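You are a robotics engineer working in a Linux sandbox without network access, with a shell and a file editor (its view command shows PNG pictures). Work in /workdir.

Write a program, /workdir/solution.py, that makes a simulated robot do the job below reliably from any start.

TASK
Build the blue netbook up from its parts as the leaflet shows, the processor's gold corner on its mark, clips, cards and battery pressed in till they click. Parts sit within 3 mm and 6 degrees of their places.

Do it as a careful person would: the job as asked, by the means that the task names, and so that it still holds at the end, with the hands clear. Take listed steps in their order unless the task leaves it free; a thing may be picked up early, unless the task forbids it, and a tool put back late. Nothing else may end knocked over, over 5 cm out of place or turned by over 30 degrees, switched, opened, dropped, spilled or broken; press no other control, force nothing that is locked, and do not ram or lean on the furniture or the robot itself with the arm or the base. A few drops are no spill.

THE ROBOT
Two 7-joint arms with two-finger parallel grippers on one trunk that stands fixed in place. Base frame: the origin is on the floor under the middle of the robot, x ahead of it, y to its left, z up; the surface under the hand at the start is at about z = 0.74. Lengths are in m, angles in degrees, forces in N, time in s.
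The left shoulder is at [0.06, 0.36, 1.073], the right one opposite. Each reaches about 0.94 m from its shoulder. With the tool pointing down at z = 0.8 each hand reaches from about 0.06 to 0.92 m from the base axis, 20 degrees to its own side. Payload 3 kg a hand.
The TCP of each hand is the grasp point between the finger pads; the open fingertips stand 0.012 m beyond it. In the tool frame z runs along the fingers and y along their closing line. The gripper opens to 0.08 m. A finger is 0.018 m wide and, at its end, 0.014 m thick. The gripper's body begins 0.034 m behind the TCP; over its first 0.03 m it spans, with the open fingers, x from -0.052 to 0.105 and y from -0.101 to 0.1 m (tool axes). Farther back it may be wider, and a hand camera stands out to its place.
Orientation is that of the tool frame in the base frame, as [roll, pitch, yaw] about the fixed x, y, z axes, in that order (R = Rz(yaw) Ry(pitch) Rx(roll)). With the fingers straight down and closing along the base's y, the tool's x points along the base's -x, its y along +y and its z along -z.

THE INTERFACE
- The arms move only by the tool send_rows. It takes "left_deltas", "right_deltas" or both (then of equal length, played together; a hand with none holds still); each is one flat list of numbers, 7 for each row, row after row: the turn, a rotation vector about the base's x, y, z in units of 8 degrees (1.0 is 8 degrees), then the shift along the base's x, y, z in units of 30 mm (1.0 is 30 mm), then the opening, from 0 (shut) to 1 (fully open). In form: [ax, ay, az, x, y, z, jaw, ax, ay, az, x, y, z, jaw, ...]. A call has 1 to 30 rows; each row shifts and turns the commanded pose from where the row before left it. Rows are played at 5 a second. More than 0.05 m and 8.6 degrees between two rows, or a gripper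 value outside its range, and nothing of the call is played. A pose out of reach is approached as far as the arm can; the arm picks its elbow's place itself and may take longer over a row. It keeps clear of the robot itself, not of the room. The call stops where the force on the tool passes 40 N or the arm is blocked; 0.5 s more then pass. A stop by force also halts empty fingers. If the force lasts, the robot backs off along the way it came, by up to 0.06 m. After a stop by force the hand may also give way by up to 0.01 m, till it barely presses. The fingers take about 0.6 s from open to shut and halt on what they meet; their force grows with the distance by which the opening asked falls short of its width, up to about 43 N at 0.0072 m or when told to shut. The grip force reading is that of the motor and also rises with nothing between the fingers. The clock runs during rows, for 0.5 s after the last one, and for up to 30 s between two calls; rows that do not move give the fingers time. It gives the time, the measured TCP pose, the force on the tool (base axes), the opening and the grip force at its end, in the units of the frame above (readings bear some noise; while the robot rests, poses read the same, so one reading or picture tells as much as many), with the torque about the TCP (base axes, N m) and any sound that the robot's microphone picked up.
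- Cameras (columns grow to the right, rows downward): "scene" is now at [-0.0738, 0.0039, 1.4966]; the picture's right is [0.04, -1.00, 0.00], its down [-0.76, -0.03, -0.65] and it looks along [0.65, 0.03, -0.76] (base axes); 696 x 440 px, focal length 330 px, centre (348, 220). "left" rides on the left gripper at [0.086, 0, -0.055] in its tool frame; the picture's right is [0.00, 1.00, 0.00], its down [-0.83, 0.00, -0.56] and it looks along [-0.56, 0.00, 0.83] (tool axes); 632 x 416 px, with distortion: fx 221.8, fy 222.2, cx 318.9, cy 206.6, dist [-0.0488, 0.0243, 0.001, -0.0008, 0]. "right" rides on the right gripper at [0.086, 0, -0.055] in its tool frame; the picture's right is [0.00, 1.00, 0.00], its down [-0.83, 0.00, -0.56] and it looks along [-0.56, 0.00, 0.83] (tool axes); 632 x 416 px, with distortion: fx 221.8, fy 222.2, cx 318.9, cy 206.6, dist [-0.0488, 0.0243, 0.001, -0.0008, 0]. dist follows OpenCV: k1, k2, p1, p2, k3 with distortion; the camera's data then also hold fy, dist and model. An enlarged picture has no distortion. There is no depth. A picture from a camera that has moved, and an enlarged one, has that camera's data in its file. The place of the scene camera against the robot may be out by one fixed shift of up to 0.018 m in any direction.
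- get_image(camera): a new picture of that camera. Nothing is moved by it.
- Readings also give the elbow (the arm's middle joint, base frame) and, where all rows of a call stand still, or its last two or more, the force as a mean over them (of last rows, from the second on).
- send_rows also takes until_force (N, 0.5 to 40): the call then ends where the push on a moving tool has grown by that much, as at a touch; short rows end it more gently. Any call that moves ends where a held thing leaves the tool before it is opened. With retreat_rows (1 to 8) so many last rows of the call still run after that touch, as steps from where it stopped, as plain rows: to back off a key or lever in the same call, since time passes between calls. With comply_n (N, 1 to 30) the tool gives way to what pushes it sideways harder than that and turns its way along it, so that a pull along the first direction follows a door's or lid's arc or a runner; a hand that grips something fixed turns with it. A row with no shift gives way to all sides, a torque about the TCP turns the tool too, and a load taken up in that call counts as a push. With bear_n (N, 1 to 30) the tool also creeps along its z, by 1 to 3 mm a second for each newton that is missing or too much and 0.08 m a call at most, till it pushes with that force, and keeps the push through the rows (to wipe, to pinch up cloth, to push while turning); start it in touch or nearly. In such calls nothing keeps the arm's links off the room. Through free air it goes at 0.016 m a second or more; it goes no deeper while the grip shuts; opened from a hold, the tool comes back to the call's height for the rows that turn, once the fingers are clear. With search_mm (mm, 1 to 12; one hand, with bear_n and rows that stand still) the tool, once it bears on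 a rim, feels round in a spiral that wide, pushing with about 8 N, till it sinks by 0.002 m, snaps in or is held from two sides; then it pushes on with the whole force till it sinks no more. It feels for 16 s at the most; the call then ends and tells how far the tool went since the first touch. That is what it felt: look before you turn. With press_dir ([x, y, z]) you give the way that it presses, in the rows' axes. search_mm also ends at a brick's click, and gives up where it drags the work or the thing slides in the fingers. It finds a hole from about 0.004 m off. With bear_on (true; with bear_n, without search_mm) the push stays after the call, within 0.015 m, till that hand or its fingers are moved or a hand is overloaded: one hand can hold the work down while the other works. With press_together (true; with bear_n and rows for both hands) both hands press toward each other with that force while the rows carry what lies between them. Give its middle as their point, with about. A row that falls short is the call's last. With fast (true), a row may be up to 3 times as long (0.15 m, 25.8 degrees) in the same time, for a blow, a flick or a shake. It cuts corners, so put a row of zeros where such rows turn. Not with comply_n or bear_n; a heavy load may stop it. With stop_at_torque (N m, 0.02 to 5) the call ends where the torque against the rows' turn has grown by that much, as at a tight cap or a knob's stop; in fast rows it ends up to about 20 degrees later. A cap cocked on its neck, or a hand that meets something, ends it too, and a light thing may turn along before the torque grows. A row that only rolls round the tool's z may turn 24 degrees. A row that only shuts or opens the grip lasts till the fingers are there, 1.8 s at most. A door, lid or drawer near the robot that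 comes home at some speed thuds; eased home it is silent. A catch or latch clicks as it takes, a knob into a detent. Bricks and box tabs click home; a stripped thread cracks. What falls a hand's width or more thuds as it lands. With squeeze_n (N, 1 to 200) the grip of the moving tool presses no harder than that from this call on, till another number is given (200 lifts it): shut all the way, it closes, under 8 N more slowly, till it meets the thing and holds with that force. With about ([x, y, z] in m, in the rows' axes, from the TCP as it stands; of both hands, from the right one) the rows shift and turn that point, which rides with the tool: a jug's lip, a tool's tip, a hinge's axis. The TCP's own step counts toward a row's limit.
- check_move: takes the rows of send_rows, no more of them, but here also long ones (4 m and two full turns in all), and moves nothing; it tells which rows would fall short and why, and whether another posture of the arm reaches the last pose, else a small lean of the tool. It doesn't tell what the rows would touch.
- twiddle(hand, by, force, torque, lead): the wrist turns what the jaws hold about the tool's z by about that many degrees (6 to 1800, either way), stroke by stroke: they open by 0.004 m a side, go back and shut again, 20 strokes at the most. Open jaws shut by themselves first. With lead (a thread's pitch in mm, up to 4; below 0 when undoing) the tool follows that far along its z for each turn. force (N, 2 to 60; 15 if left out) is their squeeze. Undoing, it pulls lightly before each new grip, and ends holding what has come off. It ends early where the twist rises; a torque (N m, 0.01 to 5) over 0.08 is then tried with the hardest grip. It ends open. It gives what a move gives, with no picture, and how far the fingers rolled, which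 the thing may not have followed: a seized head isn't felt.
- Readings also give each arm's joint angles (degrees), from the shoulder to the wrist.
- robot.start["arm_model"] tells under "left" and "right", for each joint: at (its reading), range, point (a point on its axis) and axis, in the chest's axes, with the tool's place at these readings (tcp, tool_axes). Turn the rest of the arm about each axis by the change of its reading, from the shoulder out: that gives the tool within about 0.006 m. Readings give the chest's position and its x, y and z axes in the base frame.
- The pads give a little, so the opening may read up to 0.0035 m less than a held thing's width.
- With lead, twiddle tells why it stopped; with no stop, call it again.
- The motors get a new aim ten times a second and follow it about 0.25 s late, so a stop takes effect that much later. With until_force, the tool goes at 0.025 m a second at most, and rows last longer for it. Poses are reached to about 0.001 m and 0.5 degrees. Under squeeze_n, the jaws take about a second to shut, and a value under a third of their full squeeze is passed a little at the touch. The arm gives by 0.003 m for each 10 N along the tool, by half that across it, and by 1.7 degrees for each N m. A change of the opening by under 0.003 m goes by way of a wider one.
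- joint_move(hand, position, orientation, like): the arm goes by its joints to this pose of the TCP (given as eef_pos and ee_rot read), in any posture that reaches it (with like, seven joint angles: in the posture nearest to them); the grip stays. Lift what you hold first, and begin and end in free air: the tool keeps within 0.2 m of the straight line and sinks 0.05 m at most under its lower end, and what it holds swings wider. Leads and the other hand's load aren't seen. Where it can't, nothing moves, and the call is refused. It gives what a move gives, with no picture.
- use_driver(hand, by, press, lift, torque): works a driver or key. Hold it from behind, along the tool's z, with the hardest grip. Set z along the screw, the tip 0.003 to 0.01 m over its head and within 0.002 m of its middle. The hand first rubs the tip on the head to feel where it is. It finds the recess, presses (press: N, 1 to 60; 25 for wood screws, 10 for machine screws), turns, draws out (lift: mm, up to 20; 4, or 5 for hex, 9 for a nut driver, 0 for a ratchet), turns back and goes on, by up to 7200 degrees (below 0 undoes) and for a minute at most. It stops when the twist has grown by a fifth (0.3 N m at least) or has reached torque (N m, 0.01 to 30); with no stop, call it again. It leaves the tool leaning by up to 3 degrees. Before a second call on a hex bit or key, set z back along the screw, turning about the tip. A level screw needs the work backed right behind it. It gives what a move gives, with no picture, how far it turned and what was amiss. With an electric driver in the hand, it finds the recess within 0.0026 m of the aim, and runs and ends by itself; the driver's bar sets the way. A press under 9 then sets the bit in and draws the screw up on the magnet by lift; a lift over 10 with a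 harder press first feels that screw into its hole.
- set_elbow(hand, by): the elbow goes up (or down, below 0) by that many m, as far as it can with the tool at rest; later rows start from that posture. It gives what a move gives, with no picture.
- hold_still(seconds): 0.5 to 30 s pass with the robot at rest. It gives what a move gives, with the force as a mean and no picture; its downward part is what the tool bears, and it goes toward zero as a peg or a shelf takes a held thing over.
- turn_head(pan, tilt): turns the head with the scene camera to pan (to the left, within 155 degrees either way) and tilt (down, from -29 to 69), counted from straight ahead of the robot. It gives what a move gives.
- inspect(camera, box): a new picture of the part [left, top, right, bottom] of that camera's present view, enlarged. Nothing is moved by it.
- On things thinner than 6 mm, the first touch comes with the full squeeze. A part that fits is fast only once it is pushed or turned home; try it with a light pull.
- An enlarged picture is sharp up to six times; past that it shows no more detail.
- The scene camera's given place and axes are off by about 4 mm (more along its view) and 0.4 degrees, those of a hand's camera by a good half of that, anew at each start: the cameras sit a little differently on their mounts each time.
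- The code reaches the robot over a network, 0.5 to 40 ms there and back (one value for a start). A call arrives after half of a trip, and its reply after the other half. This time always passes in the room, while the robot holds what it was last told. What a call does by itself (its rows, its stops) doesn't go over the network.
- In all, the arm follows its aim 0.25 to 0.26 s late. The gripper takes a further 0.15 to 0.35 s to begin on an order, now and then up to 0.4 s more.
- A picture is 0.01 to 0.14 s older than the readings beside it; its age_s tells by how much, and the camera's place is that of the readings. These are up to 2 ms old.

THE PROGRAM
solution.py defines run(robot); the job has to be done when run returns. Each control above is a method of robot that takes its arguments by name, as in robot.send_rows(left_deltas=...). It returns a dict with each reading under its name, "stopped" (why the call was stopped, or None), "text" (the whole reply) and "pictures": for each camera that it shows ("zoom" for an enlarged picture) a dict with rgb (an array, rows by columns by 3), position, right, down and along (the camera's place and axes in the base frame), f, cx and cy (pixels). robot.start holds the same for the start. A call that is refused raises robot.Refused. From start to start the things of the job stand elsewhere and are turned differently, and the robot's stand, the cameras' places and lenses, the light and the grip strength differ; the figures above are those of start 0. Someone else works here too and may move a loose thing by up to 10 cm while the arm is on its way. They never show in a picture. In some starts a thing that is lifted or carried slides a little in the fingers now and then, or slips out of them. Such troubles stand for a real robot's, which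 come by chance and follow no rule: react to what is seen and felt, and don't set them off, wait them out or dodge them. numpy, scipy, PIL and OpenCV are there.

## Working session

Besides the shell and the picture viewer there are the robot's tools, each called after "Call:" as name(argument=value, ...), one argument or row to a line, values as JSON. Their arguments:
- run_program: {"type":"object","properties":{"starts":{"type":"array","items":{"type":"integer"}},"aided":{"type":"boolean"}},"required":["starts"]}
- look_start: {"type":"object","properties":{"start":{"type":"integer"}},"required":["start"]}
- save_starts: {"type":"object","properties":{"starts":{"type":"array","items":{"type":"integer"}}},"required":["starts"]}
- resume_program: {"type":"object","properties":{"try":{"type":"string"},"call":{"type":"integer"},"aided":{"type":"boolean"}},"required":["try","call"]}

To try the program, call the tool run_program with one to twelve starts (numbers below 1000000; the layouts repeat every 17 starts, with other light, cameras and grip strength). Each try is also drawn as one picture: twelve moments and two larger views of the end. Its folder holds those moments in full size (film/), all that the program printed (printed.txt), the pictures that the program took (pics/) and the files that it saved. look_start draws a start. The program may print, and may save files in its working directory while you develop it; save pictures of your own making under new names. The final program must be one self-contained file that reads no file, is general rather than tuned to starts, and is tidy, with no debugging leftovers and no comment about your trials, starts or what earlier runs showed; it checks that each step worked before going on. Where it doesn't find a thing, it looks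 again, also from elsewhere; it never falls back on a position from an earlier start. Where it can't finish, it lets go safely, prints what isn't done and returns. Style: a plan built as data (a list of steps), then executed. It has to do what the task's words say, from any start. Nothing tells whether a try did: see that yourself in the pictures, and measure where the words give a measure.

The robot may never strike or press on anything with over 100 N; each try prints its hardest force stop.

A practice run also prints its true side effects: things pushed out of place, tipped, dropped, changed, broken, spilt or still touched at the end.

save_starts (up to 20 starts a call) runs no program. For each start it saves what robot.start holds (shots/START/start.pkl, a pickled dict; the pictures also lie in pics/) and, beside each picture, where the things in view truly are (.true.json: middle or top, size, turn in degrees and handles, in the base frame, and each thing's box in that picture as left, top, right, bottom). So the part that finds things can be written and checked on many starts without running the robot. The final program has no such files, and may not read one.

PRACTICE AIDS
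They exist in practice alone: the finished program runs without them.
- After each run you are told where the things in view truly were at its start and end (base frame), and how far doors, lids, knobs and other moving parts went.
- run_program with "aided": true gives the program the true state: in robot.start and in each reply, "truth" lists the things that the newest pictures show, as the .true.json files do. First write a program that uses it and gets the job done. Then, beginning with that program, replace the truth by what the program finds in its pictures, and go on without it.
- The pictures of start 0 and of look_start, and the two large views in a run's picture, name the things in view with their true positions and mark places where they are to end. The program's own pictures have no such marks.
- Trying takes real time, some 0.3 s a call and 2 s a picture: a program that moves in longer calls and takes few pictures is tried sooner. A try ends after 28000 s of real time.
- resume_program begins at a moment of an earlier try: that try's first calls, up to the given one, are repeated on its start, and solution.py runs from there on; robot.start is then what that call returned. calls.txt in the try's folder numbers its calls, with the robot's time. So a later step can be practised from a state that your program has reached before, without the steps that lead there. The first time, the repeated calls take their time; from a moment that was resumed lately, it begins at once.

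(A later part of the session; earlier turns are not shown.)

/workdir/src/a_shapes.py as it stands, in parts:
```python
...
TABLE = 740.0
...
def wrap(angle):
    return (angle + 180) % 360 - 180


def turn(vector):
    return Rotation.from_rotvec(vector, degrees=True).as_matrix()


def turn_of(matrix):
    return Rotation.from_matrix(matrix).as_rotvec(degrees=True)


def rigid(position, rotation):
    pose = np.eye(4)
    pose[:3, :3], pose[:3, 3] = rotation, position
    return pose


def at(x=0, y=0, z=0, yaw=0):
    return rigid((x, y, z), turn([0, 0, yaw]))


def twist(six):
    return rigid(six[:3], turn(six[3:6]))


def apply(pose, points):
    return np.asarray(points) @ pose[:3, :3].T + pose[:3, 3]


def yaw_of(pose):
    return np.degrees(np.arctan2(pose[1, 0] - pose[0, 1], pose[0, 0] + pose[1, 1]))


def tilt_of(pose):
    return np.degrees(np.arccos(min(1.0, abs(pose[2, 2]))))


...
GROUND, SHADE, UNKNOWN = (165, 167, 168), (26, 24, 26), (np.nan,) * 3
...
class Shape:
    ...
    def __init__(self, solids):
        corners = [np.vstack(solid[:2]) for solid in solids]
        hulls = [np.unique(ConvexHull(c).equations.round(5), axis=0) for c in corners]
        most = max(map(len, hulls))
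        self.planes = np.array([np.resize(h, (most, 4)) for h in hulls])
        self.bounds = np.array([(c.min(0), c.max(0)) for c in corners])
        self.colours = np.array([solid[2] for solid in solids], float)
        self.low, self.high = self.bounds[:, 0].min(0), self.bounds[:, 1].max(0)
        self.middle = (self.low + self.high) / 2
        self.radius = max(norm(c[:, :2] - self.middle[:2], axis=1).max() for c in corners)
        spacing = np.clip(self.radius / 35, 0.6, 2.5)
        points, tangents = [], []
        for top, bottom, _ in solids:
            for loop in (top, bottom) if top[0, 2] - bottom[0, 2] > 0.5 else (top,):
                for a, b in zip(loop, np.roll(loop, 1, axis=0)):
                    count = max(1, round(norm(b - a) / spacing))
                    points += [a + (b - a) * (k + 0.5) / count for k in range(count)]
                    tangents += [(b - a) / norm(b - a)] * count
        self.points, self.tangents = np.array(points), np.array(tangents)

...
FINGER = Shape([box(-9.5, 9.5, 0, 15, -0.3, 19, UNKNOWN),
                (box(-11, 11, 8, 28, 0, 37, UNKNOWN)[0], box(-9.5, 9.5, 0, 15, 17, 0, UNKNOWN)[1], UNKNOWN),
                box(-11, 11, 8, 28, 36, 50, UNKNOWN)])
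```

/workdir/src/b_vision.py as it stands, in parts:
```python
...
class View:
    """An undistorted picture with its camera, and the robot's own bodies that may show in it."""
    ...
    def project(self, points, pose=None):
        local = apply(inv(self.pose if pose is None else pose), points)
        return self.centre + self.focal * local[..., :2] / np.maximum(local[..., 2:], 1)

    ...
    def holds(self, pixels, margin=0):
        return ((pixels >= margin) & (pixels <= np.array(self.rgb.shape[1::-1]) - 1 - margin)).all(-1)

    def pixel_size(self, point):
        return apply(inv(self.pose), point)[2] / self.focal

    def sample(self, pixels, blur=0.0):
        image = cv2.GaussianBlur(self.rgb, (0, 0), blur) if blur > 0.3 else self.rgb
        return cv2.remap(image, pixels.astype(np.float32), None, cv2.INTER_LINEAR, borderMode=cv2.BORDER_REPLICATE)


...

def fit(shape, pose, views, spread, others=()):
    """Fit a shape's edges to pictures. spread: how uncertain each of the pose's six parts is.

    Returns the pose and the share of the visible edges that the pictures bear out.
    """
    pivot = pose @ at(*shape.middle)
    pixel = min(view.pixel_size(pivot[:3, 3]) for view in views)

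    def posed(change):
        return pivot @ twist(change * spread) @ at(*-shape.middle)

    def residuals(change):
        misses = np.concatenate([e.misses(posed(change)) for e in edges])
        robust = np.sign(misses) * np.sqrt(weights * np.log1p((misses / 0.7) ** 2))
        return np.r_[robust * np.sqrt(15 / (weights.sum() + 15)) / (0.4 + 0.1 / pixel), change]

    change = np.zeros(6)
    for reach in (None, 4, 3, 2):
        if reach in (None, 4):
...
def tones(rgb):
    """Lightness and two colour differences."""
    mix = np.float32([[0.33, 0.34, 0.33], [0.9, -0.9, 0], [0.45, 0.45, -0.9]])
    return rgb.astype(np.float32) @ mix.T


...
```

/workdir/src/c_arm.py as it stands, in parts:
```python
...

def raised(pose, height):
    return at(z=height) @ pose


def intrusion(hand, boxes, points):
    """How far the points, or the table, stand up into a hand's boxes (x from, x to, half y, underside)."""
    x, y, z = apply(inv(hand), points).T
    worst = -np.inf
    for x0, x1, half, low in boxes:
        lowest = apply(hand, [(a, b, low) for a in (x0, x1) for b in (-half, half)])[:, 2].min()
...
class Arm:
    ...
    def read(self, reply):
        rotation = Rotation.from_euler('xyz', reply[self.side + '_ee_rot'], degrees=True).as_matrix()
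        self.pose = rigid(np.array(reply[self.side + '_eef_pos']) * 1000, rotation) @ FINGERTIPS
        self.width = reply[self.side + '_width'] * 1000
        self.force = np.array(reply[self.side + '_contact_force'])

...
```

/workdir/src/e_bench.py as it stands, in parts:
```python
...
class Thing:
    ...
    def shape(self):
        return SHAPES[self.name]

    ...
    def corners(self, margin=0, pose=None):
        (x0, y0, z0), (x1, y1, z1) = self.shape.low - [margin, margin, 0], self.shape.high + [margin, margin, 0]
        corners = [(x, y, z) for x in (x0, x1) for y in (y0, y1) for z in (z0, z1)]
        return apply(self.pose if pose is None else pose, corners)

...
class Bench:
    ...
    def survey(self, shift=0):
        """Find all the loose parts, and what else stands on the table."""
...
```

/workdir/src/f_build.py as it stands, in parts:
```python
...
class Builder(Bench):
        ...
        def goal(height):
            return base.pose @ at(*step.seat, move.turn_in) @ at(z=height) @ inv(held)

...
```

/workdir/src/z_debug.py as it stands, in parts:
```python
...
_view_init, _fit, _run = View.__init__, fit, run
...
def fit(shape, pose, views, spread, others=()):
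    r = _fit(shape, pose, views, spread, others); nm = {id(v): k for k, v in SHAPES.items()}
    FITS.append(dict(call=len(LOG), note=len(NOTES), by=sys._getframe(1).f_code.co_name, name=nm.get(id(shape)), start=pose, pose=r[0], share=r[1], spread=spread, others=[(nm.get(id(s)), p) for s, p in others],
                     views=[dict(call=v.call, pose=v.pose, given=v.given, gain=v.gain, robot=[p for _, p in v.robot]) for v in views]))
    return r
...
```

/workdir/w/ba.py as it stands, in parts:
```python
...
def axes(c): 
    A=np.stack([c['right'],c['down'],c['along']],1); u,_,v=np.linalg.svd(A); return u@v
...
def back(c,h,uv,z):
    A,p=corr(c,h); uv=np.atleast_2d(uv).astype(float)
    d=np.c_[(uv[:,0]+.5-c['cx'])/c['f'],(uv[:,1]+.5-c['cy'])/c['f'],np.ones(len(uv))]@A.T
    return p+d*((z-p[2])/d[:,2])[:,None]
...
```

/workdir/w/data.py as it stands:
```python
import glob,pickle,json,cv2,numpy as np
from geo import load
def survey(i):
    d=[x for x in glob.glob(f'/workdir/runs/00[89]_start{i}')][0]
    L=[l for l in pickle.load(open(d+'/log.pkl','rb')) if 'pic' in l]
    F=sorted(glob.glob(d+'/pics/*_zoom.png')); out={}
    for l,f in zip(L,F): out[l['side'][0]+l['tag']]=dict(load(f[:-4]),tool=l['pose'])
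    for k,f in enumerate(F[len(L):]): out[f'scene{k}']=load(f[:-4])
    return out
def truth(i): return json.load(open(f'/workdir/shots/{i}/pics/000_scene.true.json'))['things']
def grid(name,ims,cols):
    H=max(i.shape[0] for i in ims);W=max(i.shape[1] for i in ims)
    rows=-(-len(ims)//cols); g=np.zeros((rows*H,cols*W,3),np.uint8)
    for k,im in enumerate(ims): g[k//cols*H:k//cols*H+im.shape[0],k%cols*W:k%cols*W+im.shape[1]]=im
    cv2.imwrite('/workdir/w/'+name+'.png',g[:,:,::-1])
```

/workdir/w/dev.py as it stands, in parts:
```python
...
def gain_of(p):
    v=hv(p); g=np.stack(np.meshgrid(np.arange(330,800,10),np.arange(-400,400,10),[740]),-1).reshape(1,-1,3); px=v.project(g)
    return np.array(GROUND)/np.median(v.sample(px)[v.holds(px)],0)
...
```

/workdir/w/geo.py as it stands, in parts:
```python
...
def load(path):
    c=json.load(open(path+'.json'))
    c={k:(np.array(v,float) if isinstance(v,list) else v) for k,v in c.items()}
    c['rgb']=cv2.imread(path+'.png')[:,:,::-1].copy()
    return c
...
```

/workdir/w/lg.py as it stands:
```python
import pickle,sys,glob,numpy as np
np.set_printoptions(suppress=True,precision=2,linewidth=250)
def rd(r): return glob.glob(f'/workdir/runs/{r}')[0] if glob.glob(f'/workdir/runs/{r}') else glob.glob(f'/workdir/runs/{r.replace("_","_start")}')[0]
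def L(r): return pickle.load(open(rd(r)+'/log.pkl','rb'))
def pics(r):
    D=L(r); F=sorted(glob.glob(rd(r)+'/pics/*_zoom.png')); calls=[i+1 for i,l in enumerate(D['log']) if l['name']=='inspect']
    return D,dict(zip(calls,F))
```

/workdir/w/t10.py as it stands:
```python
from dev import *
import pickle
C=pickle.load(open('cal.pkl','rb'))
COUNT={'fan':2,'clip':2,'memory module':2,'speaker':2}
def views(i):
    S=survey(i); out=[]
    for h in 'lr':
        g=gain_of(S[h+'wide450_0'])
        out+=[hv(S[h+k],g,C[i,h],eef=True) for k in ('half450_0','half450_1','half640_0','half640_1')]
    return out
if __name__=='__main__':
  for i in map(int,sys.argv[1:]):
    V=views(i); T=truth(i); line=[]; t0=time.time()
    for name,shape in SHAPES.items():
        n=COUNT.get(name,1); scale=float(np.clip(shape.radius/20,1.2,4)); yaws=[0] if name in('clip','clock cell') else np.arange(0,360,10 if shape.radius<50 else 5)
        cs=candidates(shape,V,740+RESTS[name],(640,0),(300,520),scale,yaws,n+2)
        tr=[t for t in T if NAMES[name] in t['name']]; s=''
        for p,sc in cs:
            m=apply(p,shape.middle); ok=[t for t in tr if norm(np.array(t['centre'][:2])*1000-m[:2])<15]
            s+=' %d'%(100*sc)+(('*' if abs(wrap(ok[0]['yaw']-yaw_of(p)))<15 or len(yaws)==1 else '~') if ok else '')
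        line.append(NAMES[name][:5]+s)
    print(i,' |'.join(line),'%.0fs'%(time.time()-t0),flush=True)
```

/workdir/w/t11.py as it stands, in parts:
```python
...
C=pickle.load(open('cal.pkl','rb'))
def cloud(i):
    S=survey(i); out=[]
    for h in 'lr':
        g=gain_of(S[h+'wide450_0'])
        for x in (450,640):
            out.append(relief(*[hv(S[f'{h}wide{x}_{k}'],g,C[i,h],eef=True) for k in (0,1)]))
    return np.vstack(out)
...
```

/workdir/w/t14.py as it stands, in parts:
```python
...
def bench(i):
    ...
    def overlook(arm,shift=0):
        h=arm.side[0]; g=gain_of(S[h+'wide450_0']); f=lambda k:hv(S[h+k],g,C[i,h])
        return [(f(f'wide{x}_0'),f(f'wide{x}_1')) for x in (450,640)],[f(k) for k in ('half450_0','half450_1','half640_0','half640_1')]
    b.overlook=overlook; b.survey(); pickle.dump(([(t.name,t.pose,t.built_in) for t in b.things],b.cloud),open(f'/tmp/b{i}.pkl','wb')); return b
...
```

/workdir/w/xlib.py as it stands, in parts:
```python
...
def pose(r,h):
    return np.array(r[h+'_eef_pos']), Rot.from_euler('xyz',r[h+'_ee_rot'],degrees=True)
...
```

View /workdir/start0/pics/000_scene.png

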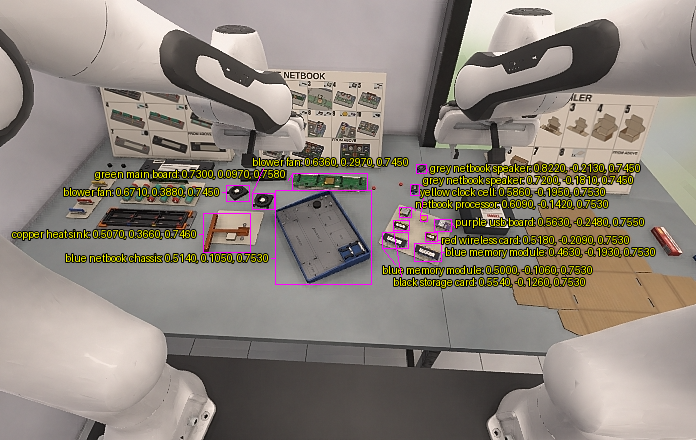

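```bash
cd /workdir; ls runs; ls runs/010_start12 | head -20; ls /tmp/b*.pkl; cat w/t11.py; cat w/geo.py | head -40; python3 - <<'E'
import json
for t in json.load(open('/workdir/shots/0/pics/000_scene.true.json'))['things']: print({k:v for k,v in t.items() if k!='box'})
E
```

```text
002_start0
003_start0
004_start0
005_start0
006_start0
007_start0
008_start0
008_start1
008_start2
008_start3
008_start4
008_start5
008_start6
008_start7
008_start8
009_start10
009_start11
009_start12
009_start13
009_start14
009_start15
009_start16
009_start9
010_start12
010_start9
011_start0
calls.txt
film
film.png
log.pkl
notes.txt
pics
printed.txt
solution.py
/tmp/b0.pkl
/tmp/b1.pkl
/tmp/b10.pkl
/tmp/b11.pkl
/tmp/b12.pkl
/tmp/b13.pkl
/tmp/b14.pkl
/tmp/b15.pkl
/tmp/b16.pkl
/tmp/b2.pkl
/tmp/b3.pkl
/tmp/b4.pkl
/tmp/b5.pkl
/tmp/b6.pkl
/tmp/b7.pkl
/tmp/b8.pkl
/tmp/b9.pkl
from dev import *
import pickle
C=pickle.load(open('cal.pkl','rb'))
def cloud(i):
    S=survey(i); out=[]
    for h in 'lr':
        g=gain_of(S[h+'wide450_0'])
        for x in (450,640):
            out.append(relief(*[hv(S[f'{h}wide{x}_{k}'],g,C[i,h],eef=True) for k in (0,1)]))
    return np.vstack(out)
def draw(P,k=.5):
    im=np.zeros((int(800*k),int(1400*k),3),np.uint8); P=P[np.argsort(P[:,2])]
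    r=((1100-P[:,0])*k).astype(int); c=((700-P[:,1])*k).astype(int); ok=(r>=0)&(r<im.shape[0])&(c>=0)&(c<im.shape[1])
    h=P[ok,2]-740; col=cv2.applyColorMap(np.uint8(np.clip(np.sqrt(np.clip(h,0,None)/200)*255,0,255))[:,None],cv2.COLORMAP_JET)[:,0,::-1]; col[h<12]=70
    im[r[ok],c[ok]]=col; return im
if __name__=='__main__':
    ims=[]
    for i in map(int,sys.argv[1:]):
        t=time.time(); P=cloud(i); print(len(P),time.time()-t); ims.append(draw(P))
    grid('a',ims,2)
import numpy as np, json, cv2
def load(path):
    c=json.load(open(path+'.json'))
    c={k:(np.array(v,float) if isinstance(v,list) else v) for k,v in c.items()}
    c['rgb']=cv2.imread(path+'.png')[:,:,::-1].copy()
    return c
def ray(c,u,v):
    return c['right']*(u-c['cx'])/c['f']+c['down']*(v-c['cy'])/c.get('fy',c['f'])+c['along']
def onz(c,u,v,z):
    d=ray(c,u,v); return c['position']+d*(z-c['position'][2])/d[2]
{'name': 'blue netbook chassis', 'centre': [0.514, 0.105, 0.753], 'size': [0.27, 0.185, 0.027], 'yaw': -151.0, 'tilt': 0, 'foot_top_z': [0.74, 0.767]}
{'name': 'green main board', 'centre': [0.73, 0.097, 0.758], 'size': [0.24, 0.056, 0.013], 'yaw': -92.0, 'tilt': 0, 'foot_top_z': [0.751, 0.764]}
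{'name': 'netbook processor', 'centre': [0.609, -0.142, 0.753], 'size': [0.03, 0.03, 0.004], 'yaw': -113.0, 'tilt': 0, 'foot_top_z': [0.751, 0.754]}
{'name': 'blower fan', 'centre': [0.671, 0.388, 0.745], 'size': [0.053, 0.05, 0.01], 'yaw': 138.0, 'tilt': 0, 'foot_top_z': [0.74, 0.75]}
{'name': 'blower fan', 'centre': [0.636, 0.297, 0.745], 'size': [0.053, 0.05, 0.01], 'yaw': -97.0, 'tilt': 0, 'foot_top_z': [0.74, 0.75]}
{'name': 'copper heat sink', 'centre': [0.507, 0.366, 0.746], 'size': [0.132, 0.112, 0.015], 'yaw': 6.0, 'tilt': 5, 'foot_top_z': [0.734, 0.759]}
{'name': 'purple usb board', 'centre': [0.563, -0.248, 0.755], 'size': [0.046, 0.026, 0.007], 'yaw': -113.0, 'tilt': 0, 'foot_top_z': [0.751, 0.758]}
{'name': 'yellow clock cell', 'centre': [0.586, -0.195, 0.753], 'size': [0.02, 0.02, 0.004], 'yaw': -113.0, 'tilt': 0, 'foot_top_z': [0.751, 0.755]}
{'name': 'grey netbook speaker', 'centre': [0.72, -0.181, 0.745], 'size': [0.048, 0.022, 0.01], 'yaw': 168.0, 'tilt': 0, 'foot_top_z': [0.74, 0.75]}
{'name': 'grey netbook speaker', 'centre': [0.822, -0.213, 0.745], 'size': [0.048, 0.022, 0.01], 'yaw': 136.0, 'tilt': 0, 'foot_top_z': [0.74, 0.75]}
{'name': 'red retaining clip', 'centre': [0.739, -0.138, 0.743], 'size': [0.012, 0.012, 0.006], 'yaw': 15.0, 'tilt': 0, 'foot_top_z': [0.74, 0.746]}
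{'name': 'red retaining clip', 'centre': [0.716, -0.049, 0.743], 'size': [0.012, 0.012, 0.006], 'yaw': 76.0, 'tilt': 0, 'foot_top_z': [0.74, 0.746]}
{'name': 'blue memory module', 'centre': [0.5, -0.106, 0.753], 'size': [0.068, 0.03, 0.004], 'yaw': -113.0, 'tilt': 0, 'foot_top_z': [0.751, 0.755]}
{'name': 'blue memory module', 'centre': [0.463, -0.193, 0.753], 'size': [0.068, 0.03, 0.004], 'yaw': -113.0, 'tilt': 0, 'foot_top_z': [0.751, 0.755]}
{'name': 'black storage card', 'centre': [0.554, -0.126, 0.753], 'size': [0.042, 0.022, 0.004], 'yaw': -113.0, 'tilt': 0, 'foot_top_z': [0.751, 0.755]}
{'name': 'red wireless card', 'centre': [0.518, -0.209, 0.753], 'size': [0.03, 0.022, 0.004], 'yaw': -113.0, 'tilt': 0, 'foot_top_z': [0.751, 0.755]}
```

```bash
cd /workdir/w; cat > top.py <<'E'
from t14 import *
def ortho(i,x0=380,x1=1000,y0=-520,y1=520,k=1.0):
    b=bench(i); S=survey(i); views=[]
    for h in 'lr':
        g=gain_of(S[h+'wide450_0']); views+=[hv(S[h+t],g,C[i,h]) for t in ('half450_0','half450_1','half640_0','half640_1')]
    xs=np.arange(x1,x0,-1/k); ys=np.arange(y1,y0,-1/k); Y,X=np.meshgrid(ys,xs); P=np.stack([X,Y,np.full_like(X,748)],-1)
    top=np.zeros(P.shape,np.float32); best=np.zeros(P.shape[:2])
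    for v in views:
        px=v.project(P); m=np.minimum(px,np.array(v.rgb.shape[1::-1])-1-px).min(-1); ok=m>best; top[ok]=v.sample(px)[ok]; best[ok]=m[ok]
    im=np.clip(top,0,255).astype(np.uint8); c=b.cloud[np.argsort(b.cloud[:,2])]
    col=cv2.applyColorMap(np.uint8(np.clip((c[:,2]-740)/150*255,0,255))[:,None],cv2.COLORMAP_JET)[:,0,::-1]
    for p,cc in zip(c,col): cv2.circle(im,(int((y1-p[1])*k),int((x1-p[0])*k)),1,cc.tolist(),-1)
    for t in b.things:
        q=t.corners()[[0,2,6,4]]; cv2.polylines(im,[np.int32(np.c_[(y1-q[:,1])*k,(x1-q[:,0])*k])],True,(255,0,255),1)
    cv2.putText(im,str(i),(5,25),0,.9,(255,255,0),2); return im
if __name__=='__main__': grid('a',[ortho(int(a),k=.9) for a in sys.argv[1:]],2)
E
export OMP_NUM_THREADS=1; python3 top.py 0 1 2 6
```

```text
(no output)
```

View /workdir/w/a.png

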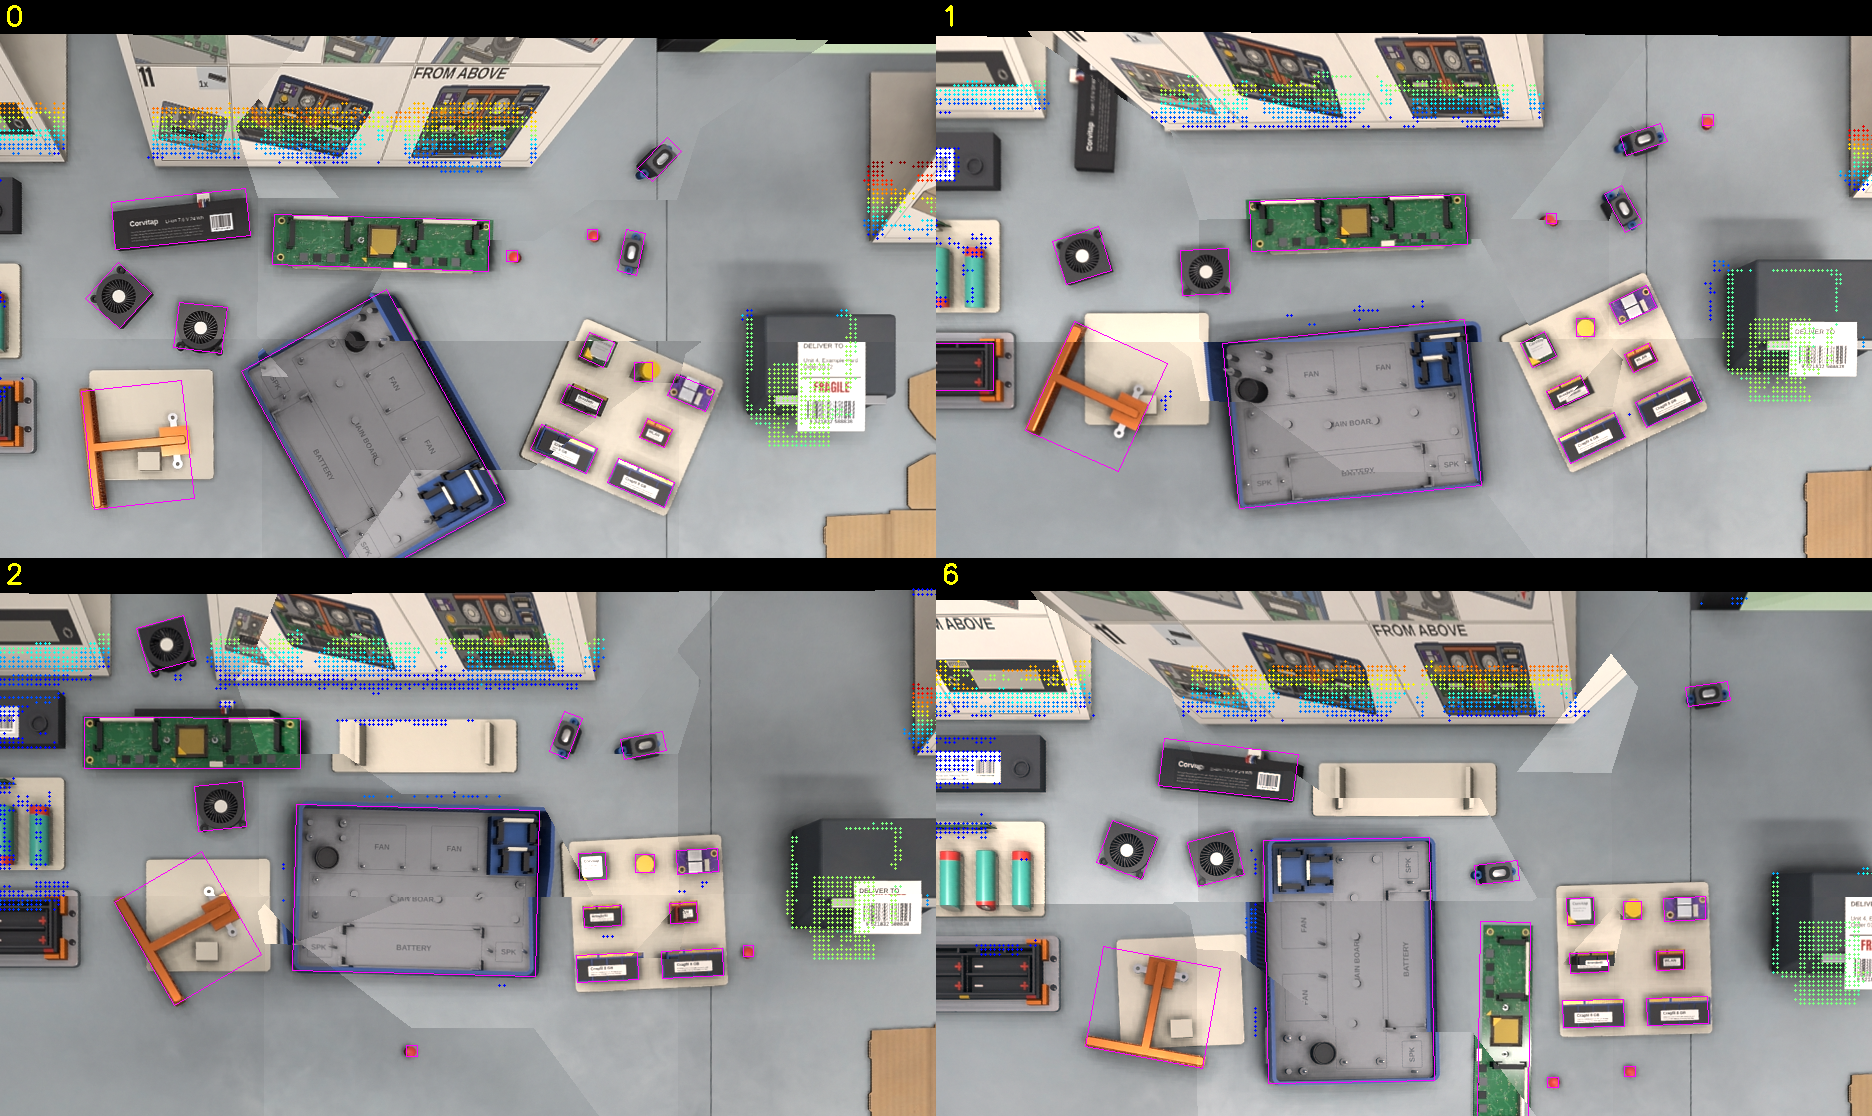

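```bash
cd /workdir/w; export OMP_NUM_THREADS=1; python3 top.py 8 11 14 16; grep -v " lower" ../runs/010_start12/notes.txt | cut -c1-130 | head -60
```

```text
  40   78 main board right 3.13 [  0.     4.     8.65   6.28   6.28 -89.84] 0.00 0
  42   84 two views 0.76 [791.07 -21.5   10.78   0.06  -0.12 -85.24] 0.12
  49   91 down None [-0.27  0.79 -0.17  0.08  0.    0.13]
  52   94 grip 54.50 55.60 [-0.28 -0.07  0.02 -0.22 -0.4   0.13] [-1.1 -0.4  0.6]
  53   95 lifted 54.50
  58  101 hover [ 0.27 -0.1  -0.01  0.   -0.    0.07] 0.76 [-0.07 -0.11  0.03 -0.11 -0.09 -0.01] 54.50
  66  106 hover [ 0.26  0.15 -0.    0.   -0.   -0.03] 0.78 [-0.01  0.06  0.02 -0.07 -0.    0.03] 54.50
  78  119 open 59.30 [-0.18 -0.55  0.23 -0.02  0.13  0.12] [0.1 0.1 0.2]
  81  120 check 0.87 [-0.75  0.1   0.   -0.    0.01  0.17]
  83  124 processor right 0.30 [  0.    0.    1.5   0.    0.  180. ] 0.00 0.30
  86  128 two views 0.83 [660.22 -96.4   11.95  -0.8   -0.79 -81.1 ] 1.03
  88  132 down None [ 0.17 -0.3   0.4  -0.   -0.1   0.01]
  94  136 grip 29.00 30 [ 0.93 -0.49 -0.5  -0.3  -0.    0.01] [-0.6  0.   0.2]
  95  138 lifted 29.00
 100  143 hover [ 0.58  0.28 -0.   -0.   -0.    0.15] 0.68 [ 1.86  0.08 -0.06  0.08 -0.2  -0.05] 29.00
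 108  149 hover [-0.3   0.03 -0.   -0.    0.    0.03] 0.74 [ 0.1   0.02 -0.01  0.09 -0.25  0.05] 29.00
 117  159 open 33.90 [ 0.39  0.22  2.02  0.13 -0.05 -0.07] [-0.4 -0.2 -1.2]
 120  160 check 0.74 [-2.29  0.47  0.01 -0.   -0.   -0.  ]
 124  169 fan left 0.01 [ 0.  2.  4.  0.  0. 90.] 0.00 0
 127  174 two views 0.75 [785.57 194.33   0.12   0.43  -0.58 -85.25] 0.66
 131  179 down None [-0.27  0.16 -0.2  -0.    0.2   0.06]
 133  181 grip 51.20 52 [ 0.11  0.13  0.2  -0.   -0.2  -0.34] [ 0.6  0.  -0.5]
 134  182 lifted 51.20
 139  187 hover [-1.22 -0.15  0.    0.    0.    0.05] 0.76 [-0.18 -0.61  0.01  0.21 -0.06  0.05] 51.20
 147  192 hover [0.18 0.01 0.   0.   0.   0.11] 0.70 [-0.02 -0.01  0.03  0.09 -0.05 -0.03] 51.20
 160  206 open 56.00 [-0.26  0.18  0.46 -0.   -0.21  0.  ] [ 0.4  0.1 -1. ]
 163  208 check 0.77 [-1.95  0.15  0.01  0.    0.   -0.73]
 166  212 fan left 2.00 [ 0.  -4.2  5.   0.   0.  90. ] 0.00 1.00
 169  215 two views 0.75 [ 642.    294.03    1.46   -0.05    0.3  -101.54] 0.27
 172  219 down None [ 0.85  0.32 -0.57 -0.23  0.26 -0.46]
 178  224 grip 51.30 52 [-0.45  0.25 -0.08 -0.23  0.16 -0.46] [ 0.8  0.5 -0.6]
 179  226 lifted 51.30
 184  230 hover [-2.31  0.41  0.    0.   -0.   -0.01] 0.67 [-0.48 -1.46 -0.09 -0.43  0.09  0.27] 51.30
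 192  236 hover [ 0.14  0.26  0.    0.   -0.    0.13] 0.61 [ 0.04 -0.05 -0.03  0.01 -0.05  0.14] 51.30
 202  246 open 56.00 [-0.92  0.35  4.8  -0.03  0.07  0.09] [0.1 0.2 0.8]
 205  247 check 0.73 [-0.15 -0.25  0.    0.   -0.    0.15]
 211  254 heat sink left 0.27 [ 0.  70.   1.8  0.   0.  90. ] 0.00 0
 214  256 two views 0.66 [392.2  236.39   2.63   4.72  -4.5  -89.05] 5.89
 219  262 down stopped in row 5 (left hand): the force on the tool changed by as much as was asked; the commanded pose now lies on
 225  267 grip 9.30 9 [ 0.03  0.75  0.96  0.13 -0.01  0.24] [-1.9  1.8 15.5]
 226  268 lifted 9.40
 231  273 hover [-0.18 -0.27  0.01  0.   -0.   -0.09] 0.43 [-1.05 -0.09  1.41 -2.13  0.28 -0.79] 9.40
 239  279 hover [ 0.39  0.34  0.    0.   -0.    0.04] 0.59 [ 1.04 -0.02  1.22 -1.79 -0.15  1.47] 9.40
 251  292 open 14.30 [-0.22  0.3  -0.29 -0.38 -0.06 -0.26] [-1.5 -0.6 -0.4]
 254  294 check 0.87 [-1.03 -0.2   0.01 -0.01 -0.   -0.94]
 257  302 clip right 0.00 [  0.   0.   1.   0.   0. -75.] -75.00 0
 260  306 two views 0.92 [ 511.18 -286.43   -0.82   -0.39   -0.24   -0.  ] 0.45
 267  313 down None [ 0.42 -0.48 -0.2  -0.    0.2   0.1 ]
 273  318 grip 11.20 12 [ 0.22 -0.28 -0.2   0.1  -0.1   0.2 ] [-0.2 -0.1 -0.3]
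 274  319 lifted 11.20
 279  325 hover [-0.08  0.74 -0.    0.    0.    0.37] 0.78 [-0.33 -0.55  0.01 -0.13  0.02 -0.  ] 11.20
 287  331 hover [-0.22 -0.47 -0.    0.    0.   -0.39] 0.75 [ 0.01 -0.02  0.01 -0.22 -0.04 -0.  ] 11.20
 298  343 open 16.30 [ 0.06 -0.38  0.92 -0.36  0.05 -0.18] [ 1.1 -0.8  0.4]
 301  344 check 0.88 [ 0.2 -0.5  0.  -0.  -0.   0. ]
 309  353 touch [0.07 0.57 1.1  0.2  0.   0.1 ] [-1.1  0.4  0.7] stopped in row 12 (right hand): the force on the tool changed by 
 310  355 press [ 0.23  0.61  1.    0.2  -0.1   0.1 ] [-1.7 -1.1  4.2] None False
 311  356 press [ 0.28  0.69  1.    0.2  -0.1   0.1 ] [-3.2 -2.2  7.9] None False
 312  357 press [ 0.37  0.64  0.9   0.2  -0.1   0.1 ] [-4.3 -5.1 13. ] None False
 313  359 press [ 0.39  0.64  0.9   0.2  -0.2   0.1 ] [-5.3 -3.2 16.2] None False
 316  360 check 0.89 [ 0.34 -0.53  0.   -0.   -0.    0.  ]
```

View /workdir/w/a.png

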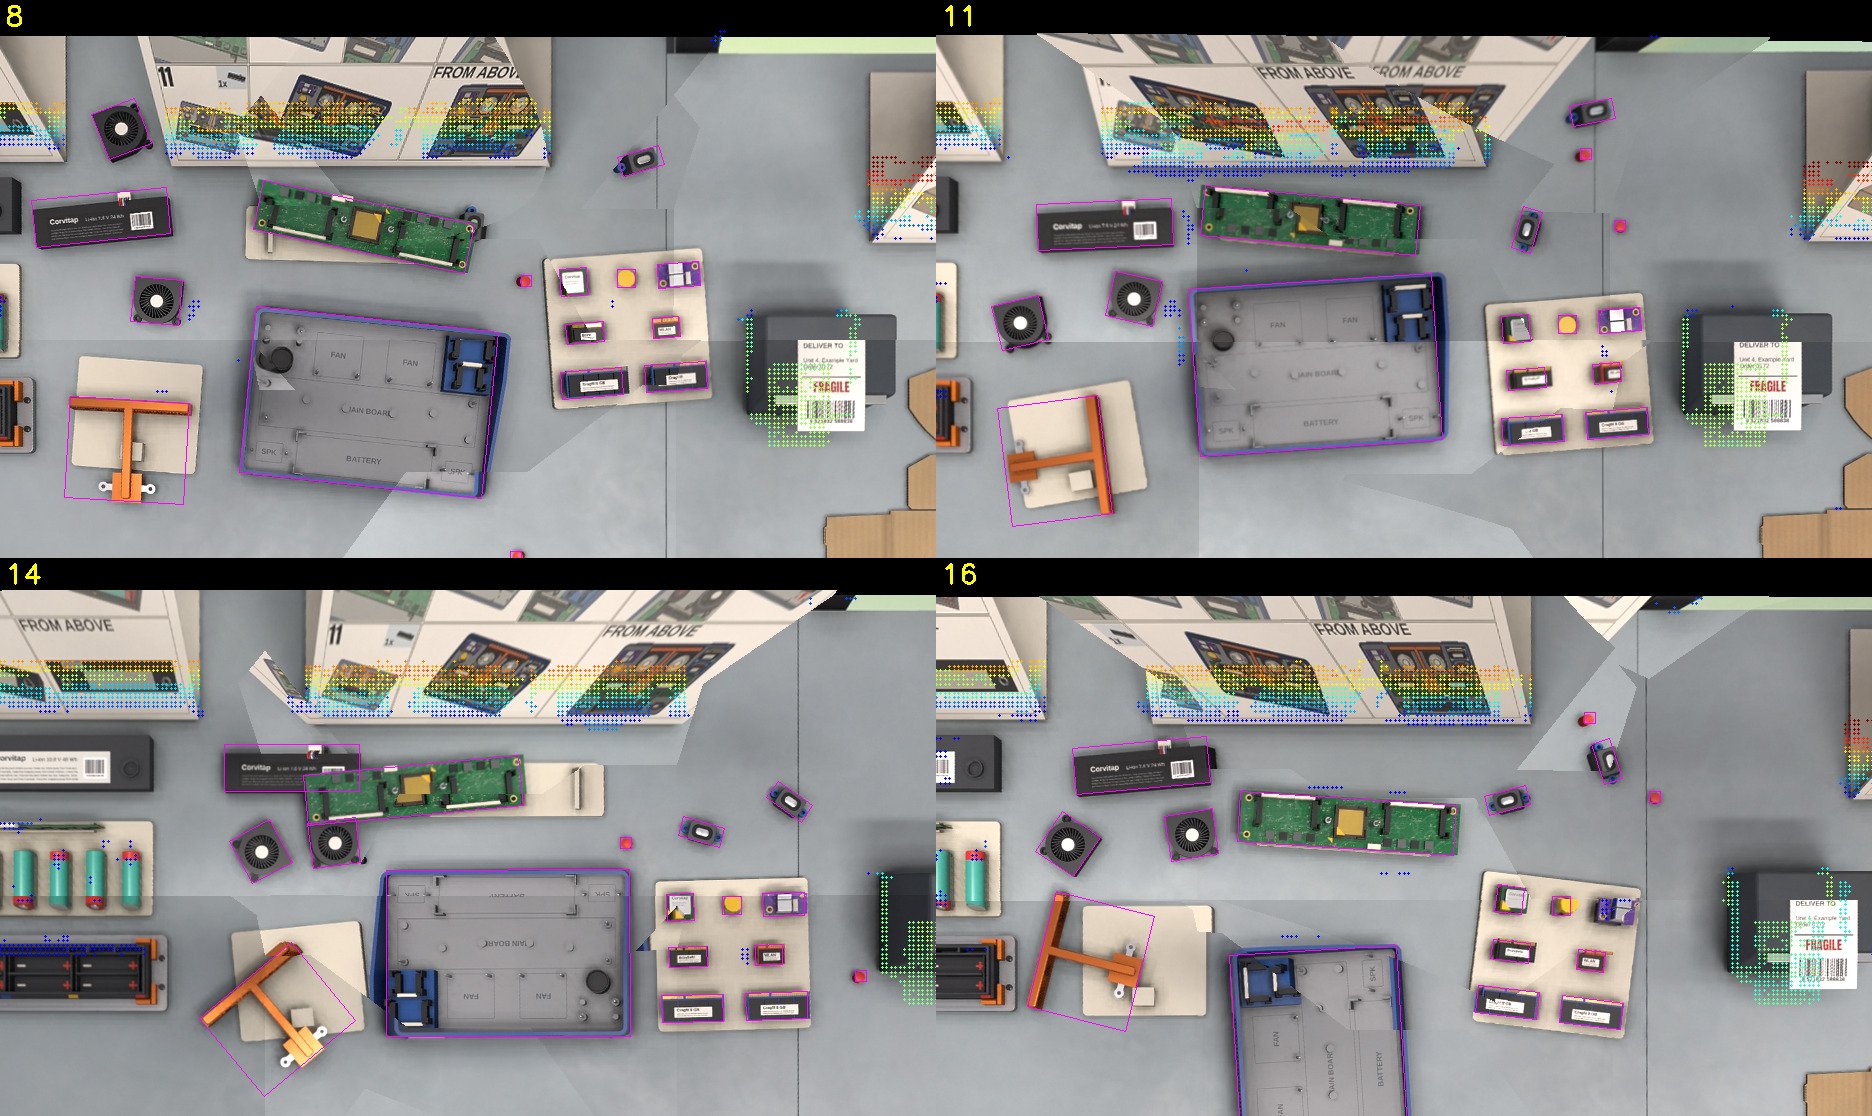

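```bash
cd /workdir; mkdir -p old; cp -r src old/src1; cd w; python3 - <<'E'
from lg import *
D=L('010_12')
for i,l in enumerate(D['log']):
    r=l['reply']
    if r.get('heard') or (r.get('stopped') and 'as much as' not in r['stopped']): print(i+1,r.get('heard'),r.get('stopped'))
print([k for k in D['log'][100]['reply']])
E
grep -n "left \|right " ../runs/010_start12/notes.txt | grep -v "down\|lower\|touch\|press" | cut -c1-60
python3 - <<'E'
import re
s=open('/workdir/src/b_vision.py').read()
s=s.replace('''def fit(shape, pose, views, spread, others=()):
    """Fit a shape's edges to pictures. spread: how uncertain each of the pose's six parts is.

    Returns the pose and the share of the visible edges that the pictures bear out.
    """
    pivot = pose @ at(*shape.middle)
    pixel = min(view.pixel_size(pivot[:3, 3]) for view in views)

    def posed(change):
        return pivot @ twist(change * spread) @ at(*-shape.middle)
''','''def fit(shape, pose, views, spread, others=(), pivot=None):
    """Fit a shape's edges to pictures. spread: how far it may be shifted along and turned about a pivot's axes.

    Returns the pose and the share of the visible edges that the pictures bear out.
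    """
    pivot = pose @ at(*shape.middle) if pivot is None else pivot
    pixel, local = min(view.pixel_size(pivot[:3, 3]) for view in views), inv(pivot) @ pose

    def posed(change):
        return pivot @ twist(change * spread) @ local
''')
s=s.rstrip('\n')+'''


def clutter(views):
    """The places on the table that none of the pictures shows bare."""
    grid = np.stack(np.meshgrid(np.arange(300, 1000, 6), np.arange(-560, 560, 6), [TABLE]), -1)[:, :, 0]
    bare = np.zeros(grid.shape[:2], bool)
    for view in views:
        pixels = view.project(grid)
        tone = tones(view.sample(pixels, 2) - GROUND)
        bare |= view.holds(pixels) & (np.abs(tone[..., 0] + 10) < 35) & (norm(tone[..., 1:], axis=-1) < 11)
    return grid[~bare]
'''
open('/workdir/src/b_vision.py','w').write(s)
s=open('/workdir/src/a_shapes.py').read()
s=s.replace('''        corners = [np.vstack(solid[:2]) for solid in solids]
''','''        self.solids, corners = solids, [np.vstack(solid[:2]) for solid in solids]
''')
s=s.replace('''def tilt_of(pose):''','''def raised(pose, height):
    return at(z=height) @ pose


def levelled(pose):
    return at(*pose[:3, 3], yaw_of(pose))


def tilt_of(pose):''')
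open('/workdir/src/a_shapes.py','w').write(s)
s=open('/workdir/src/z_debug.py').read()
s=s.replace('''def fit(shape, pose, views, spread, others=()):
    r = _fit(shape, pose, views, spread, others);''','''def fit(shape, pose, views, spread, others=(), pivot=None):
    r = _fit(shape, pose, views, spread, others, pivot);''').replace("spread=spread,","spread=spread, pivot=pivot,").replace("name=nm.get(id(shape)),","name=nm.get(id(shape), 'chassis'),")
open('/workdir/src/z_debug.py','w').write(s)
E
```

```text
297 snap stopped in row 3 (right hand): the force on the tool changed by as much as was asked; the commanded pose now lies on the row's line, as far along as the tool got
362 snap stopped in row 10 (right hand): the force on the tool changed by as much as was asked; the commanded pose now lies on the row's line, as far along as the tool got
418 snap stopped in row 10 (right hand): the force on the tool changed by as much as was asked; the commanded pose now lies on the row's line, as far along as the tool got
445 None stopped in row 3 (left hand): the held thing left the tool; the commanded pose is now the measured one
498 snap stopped in row 10 (right hand): the force on the tool changed by as much as was asked; the commanded pose now lies on the row's line, as far along as the tool got
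553 snap stopped in row 11 (left hand): the force on the tool changed by as much as was asked; the commanded pose now lies on the row's line, as far along as the tool got
786 snap stopped in row 11 (left hand): the force on the tool changed by as much as was asked; the commanded pose now lies on the row's line, as far along as the tool got
['stopped', 'text', 'time_s', 'left_eef_pos', 'left_ee_rot', 'left_contact_force', 'left_moment', 'left_width', 'left_grip_force', 'left_joint angles', 'left_elbow', 'right_eef_pos', 'right_ee_rot', 'right_contact_force', 'right_moment', 'right_width', 'right_grip_force', 'right_joint angles', 'right_elbow', "right joints allow a turn about the tool's z of", 'chest position', 'chest axes', 'head pan, tilt']
1:  40   78 main board right 3.13 [  0.     4.     8.65   6.
15:  83  124 processor right 0.30 [  0.    0.    1.5   0.   
26: 124  169 fan left 0.01 [ 0.  2.  4.  0.  0. 90.] 0.00 0
41: 166  212 fan left 2.00 [ 0.  -4.2  5.   0.   0.  90. ] 0
53: 211  254 heat sink left 0.27 [ 0.  70.   1.8  0.   0.  9
67: 257  302 clip right 0.00 [  0.   0.   1.   0.   0. -75.]
86: 319  363 clip right 0.00 [ 0.  0.  1.  0.  0. 30.] 0.00 
104: 372  418 memory module right 0.73 [  0.    0.    0.3   
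121: 429  478 memory module left 0.72 [0.  0.  0.3 0.  0.  0
127: 450  504 wireless card right 0.70 [  0.    0.    0.3   
145: 509  565 storage card left 6.40 [0.  0.  0.3 0.  0.  0.
162: 564  625 clock cell right 1.40 [0.  0.  0.8 0.  0.  0. 
173: 606  664 USB board right 2.50 [ -3.5   0.    3.7  -0.  
186: 652  712 speaker right 4.01 [-4.    0.    5.75  0.    8
198: 693  754 speaker right 0.70 [0.  0.  4.5 0.  0.  0. ] 0
208: 737  800 battery left 1.51 [0.  0.  5.5 0.  0.  0. ] 0.
```

```bash
cd /workdir; cat > src/c_arm.py <<'E'


# ---------------------------------------------------------------- the arms

FINGERTIPS = rigid([0, 0, 12.3], np.diag([-1.0, 1, -1]))
HAND_BODY = ((-36, 36, 107, 42), (0, 60, 50, 42), (-111, 0, 20, 48), (-95, 95, 95, 105))


class Setback(Exception):
    """Something went otherwise than planned."""


def finger_boxes(opening):
    return (-9.7, 9.7, opening / 2 + 14.5, 0), (-12, 12, opening / 2 + 28, 24)


def intrusion(hand, boxes, points):
    """How far the points, or the table, stand up into a hand's boxes (x from, x to, half y, underside)."""
    x, y, z = apply(inv(hand), points).T
    lowest = apply(hand, [(a, b, low) for *ends, half, low in boxes for a in ends for b in (-half, half)])[:, 2].min()
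    return max(TABLE - lowest, *(z[(x > x0) & (x < x1) & (np.abs(y) < half)].max(initial=-np.inf) - low
                                 for x0, x1, half, low in boxes))


class Arm:
    """One arm. Its pose is that of the fingertips: z up along the fingers, y along their closing line."""

    def __init__(self, robot, side):
        self.robot, self.side, self.sign = robot, side, 1 if side == 'left' else -1
        self.shoulder = np.array([60, 360 * self.sign, 1073])
        self.load, self.held, self.girth, self.clicks = None, None, 0, 0
        self.read(robot.start)
        self.lens = robot.start['pictures'][side]
        u, _, v = np.linalg.svd(np.stack([self.lens[axis] for axis in ('right', 'down', 'along')], 1))
        self.camera = inv(self.pose) @ rigid(np.array(self.lens['position']) * 1000, u @ v)
        self.mount, self.gain, self.opening = np.eye(4), np.ones(3), 0

    def read(self, reply):
        rotation = Rotation.from_euler('xyz', reply[self.side + '_ee_rot'], degrees=True).as_matrix()
        self.pose = rigid(np.array(reply[self.side + '_eef_pos']) * 1000, rotation) @ FINGERTIPS
        self.width = reply[self.side + '_width'] * 1000
        self.force = np.array(reply[self.side + '_contact_force'])
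        self.clicks += 'snap' in (reply.get('heard') or '')
        if self.load:
            self.load.pose = self.pose @ self.held
            if self.width < self.girth - 4:
                fallen, self.load = self.load, None
                fallen.pose = at(*fallen.pose[:2, 3], TABLE, yaw_of(fallen.pose))
                raise Setback(f'the {fallen.name} slipped out of the fingers')

    def azimuth(self, point):
        return np.degrees(np.arctan2(point[1] - self.shoulder[1], point[0] - self.shoulder[0]))

    def roll(self, pose):
        """How far the wrist's last joint is from the middle of its range."""
        return wrap(yaw_of(pose) - self.azimuth(pose[:3, 3]) + 45 * self.sign)

    def strain(self, pose):
        """0 for a pose that is easily reached, more near the arm's limits, infinite beyond them."""
        reach = (self.shoulder - pose[:3, 3]) @ pose[:3, :3] - [0, 0, 219]
        stretch, roll = np.hypot(norm(reach[:2]) - 88, reach[2]), abs(self.roll(pose))
        if stretch > 710 or roll > 152:
            return np.inf
        return max(0, stretch - 670) / 20 + max(0, roll - 130) / 20

    def line(self, start, goal, step=45):
        """Poses from start to goal, a row apart, that turn the way the wrist can."""
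        yaws = [self.roll(p) + self.azimuth(p[:3, 3]) - 45 * self.sign for p in (start, goal)]
        a, b = (np.r_[p[:3, 3], turn_of(p[:3, :3] @ turn([0, 0, -yaw])), yaw] for p, yaw in zip((start, goal), yaws))
        count = int(np.ceil(max(norm((b - a)[:3]) / step, norm((b - a)[3:]) / 7.5, 1) - 1e-6))
        return [rigid(p[:3], turn(p[3:6]) @ turn([0, 0, p[6]])) for p in np.linspace(a, b, count + 1)[1:]]

    def send(self, path, **options):
        """Play a path from where the hand stands. Returns whether it was stopped on the way."""
        tools = [pose @ inv(FINGERTIPS) for pose in (self.pose, *path)]
        rows = [[*turn_of(b[:3, :3] @ a[:3, :3].T) / 8, *(b - a)[:3, 3] / 30, min(self.opening / 80, 1)]
                for a, b in zip(tools, tools[1:])]
        for first in range(0, len(rows), 30):
            deltas = np.round(rows[first:first + 30], 6).ravel().tolist()
            reply = self.robot.send_rows(**{self.side + '_deltas': deltas}, **options)
            self.read(reply)
            if reply['stopped']:
                return True
        return False

    def move(self, goal, step=45, **options):
        return self.send(self.line(self.pose, goal, step), **options)

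    def lift(self, height, step=5):
        self.move(raised(self.pose, height), step)

    def lower(self, depth, force=3):
        """Go slowly straight down, till a touch at the farthest. Returns whether there was one."""
        return self.move(raised(self.pose, -max(1, round(depth))), 1, until_force=force)

    def settle(self, goal):
        """Correct the pose, in the whole millimetres and half degrees that the arm takes."""
        for _ in range(3):
            shift, spin = (goal - self.pose)[:3, 3], turn_of(goal[:3, :3] @ self.pose[:3, :3].T)
            shift, spin = np.rint(shift) * (np.abs(shift) > 0.55), np.rint(2 * spin) / 2 * (np.abs(spin) > 0.3)
            if not (shift[:2].any() or spin.any()):
                break
            self.move(rigid(self.pose[:3, 3] + shift, turn(spin) @ self.pose[:3, :3]), 5)
        if norm((goal - self.pose)[:3, 3]) > 2.5:
            raise Setback("the hand doesn't get there")

    def jaws(self, opening, **options):
        self.opening = opening
        self.send([self.pose], **options)

    def release(self):
        """Open just enough to leave what is held, and draw back."""
        self.load = None
        self.jaws(self.width + 3.6)
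        self.send(self.line(self.pose, raised(self.pose, 9), 3) + [raised(self.pose, 20), raised(self.pose, 35)])

    def picture(self, points=None, box=(0, 0, 632, 416)):
        """A view from the hand's camera, enlarged so that it just holds the points, or else to a box."""
        if points is not None:
            size = np.array(self.lens['rgb'].shape[1::-1])
            local = apply(inv(self.pose @ self.camera @ self.mount), points)
            pixels = self.lens['f'] * local[:, :2] / np.maximum(local[:, 2:], 10) + [self.lens['cx'], self.lens['cy']]
            low, high = np.clip(pixels.min(0) - 8, 0, size), np.clip(pixels.max(0) + 8, 0, size)
            half = size / 2 * max(0.2, ((high - low) / size).max())
            middle = np.clip((low + high) / 2, half, size - half)
            box = np.r_[middle - half, middle + half]
        zoom = self.robot.inspect(camera=self.side, box=[int(v) for v in np.rint(box)])['pictures']['zoom']
        fingers = [(FINGER, self.pose @ at(yaw=yaw) @ at(y=self.width / 2)) for yaw in (0, 180)]
        return View(zoom, self.pose @ self.camera, self.mount, self.gain, fingers)

    def stance(self, eye, yaw, pitch=0):
        """The hand's pose that puts its camera at eye."""
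        return rigid(eye, turn([0, 0, yaw]) @ turn([0, pitch, 0])) @ at(*-self.camera[:3, 3])

    def facing(self, point, distance, yaw, slant, pitch=0):
        """The hand's pose from which the camera sees a point at that slant from the vertical."""
        yaw += self.azimuth(point)
        return self.stance(point + turn([0, 0, yaw]) @ turn([0, -slant, 0]) @ [0, 0, distance], yaw, pitch)
E
python3 - <<'E'
import sys; sys.path.insert(0,'/workdir/w')
from dev import *
import pickle
class R: start=pickle.load(open('/workdir/shots/0/start.pkl','rb'))
a=Arm(R,'left'); print(a.camera)
for p in (0,14,-14): s=a.stance((450,0,1100),0,p); print(p,(s@a.camera)[:3,2],s[:3,3])
E
```

```text
[[ -0.     0.83   0.56 -86.7 ]
 [  1.     0.    -0.     0.1 ]
 [ -0.     0.56  -0.83  66.5 ]
 [  0.     0.     0.     1.  ]]
0 [ 0.56 -0.   -0.83] [ 536.7   -0.1 1033.5]
14 [ 0.35 -0.   -0.94] [ 518.04   -0.1  1014.5 ]
-14 [ 0.75 -0.   -0.67] [ 550.21   -0.1  1056.45]
```

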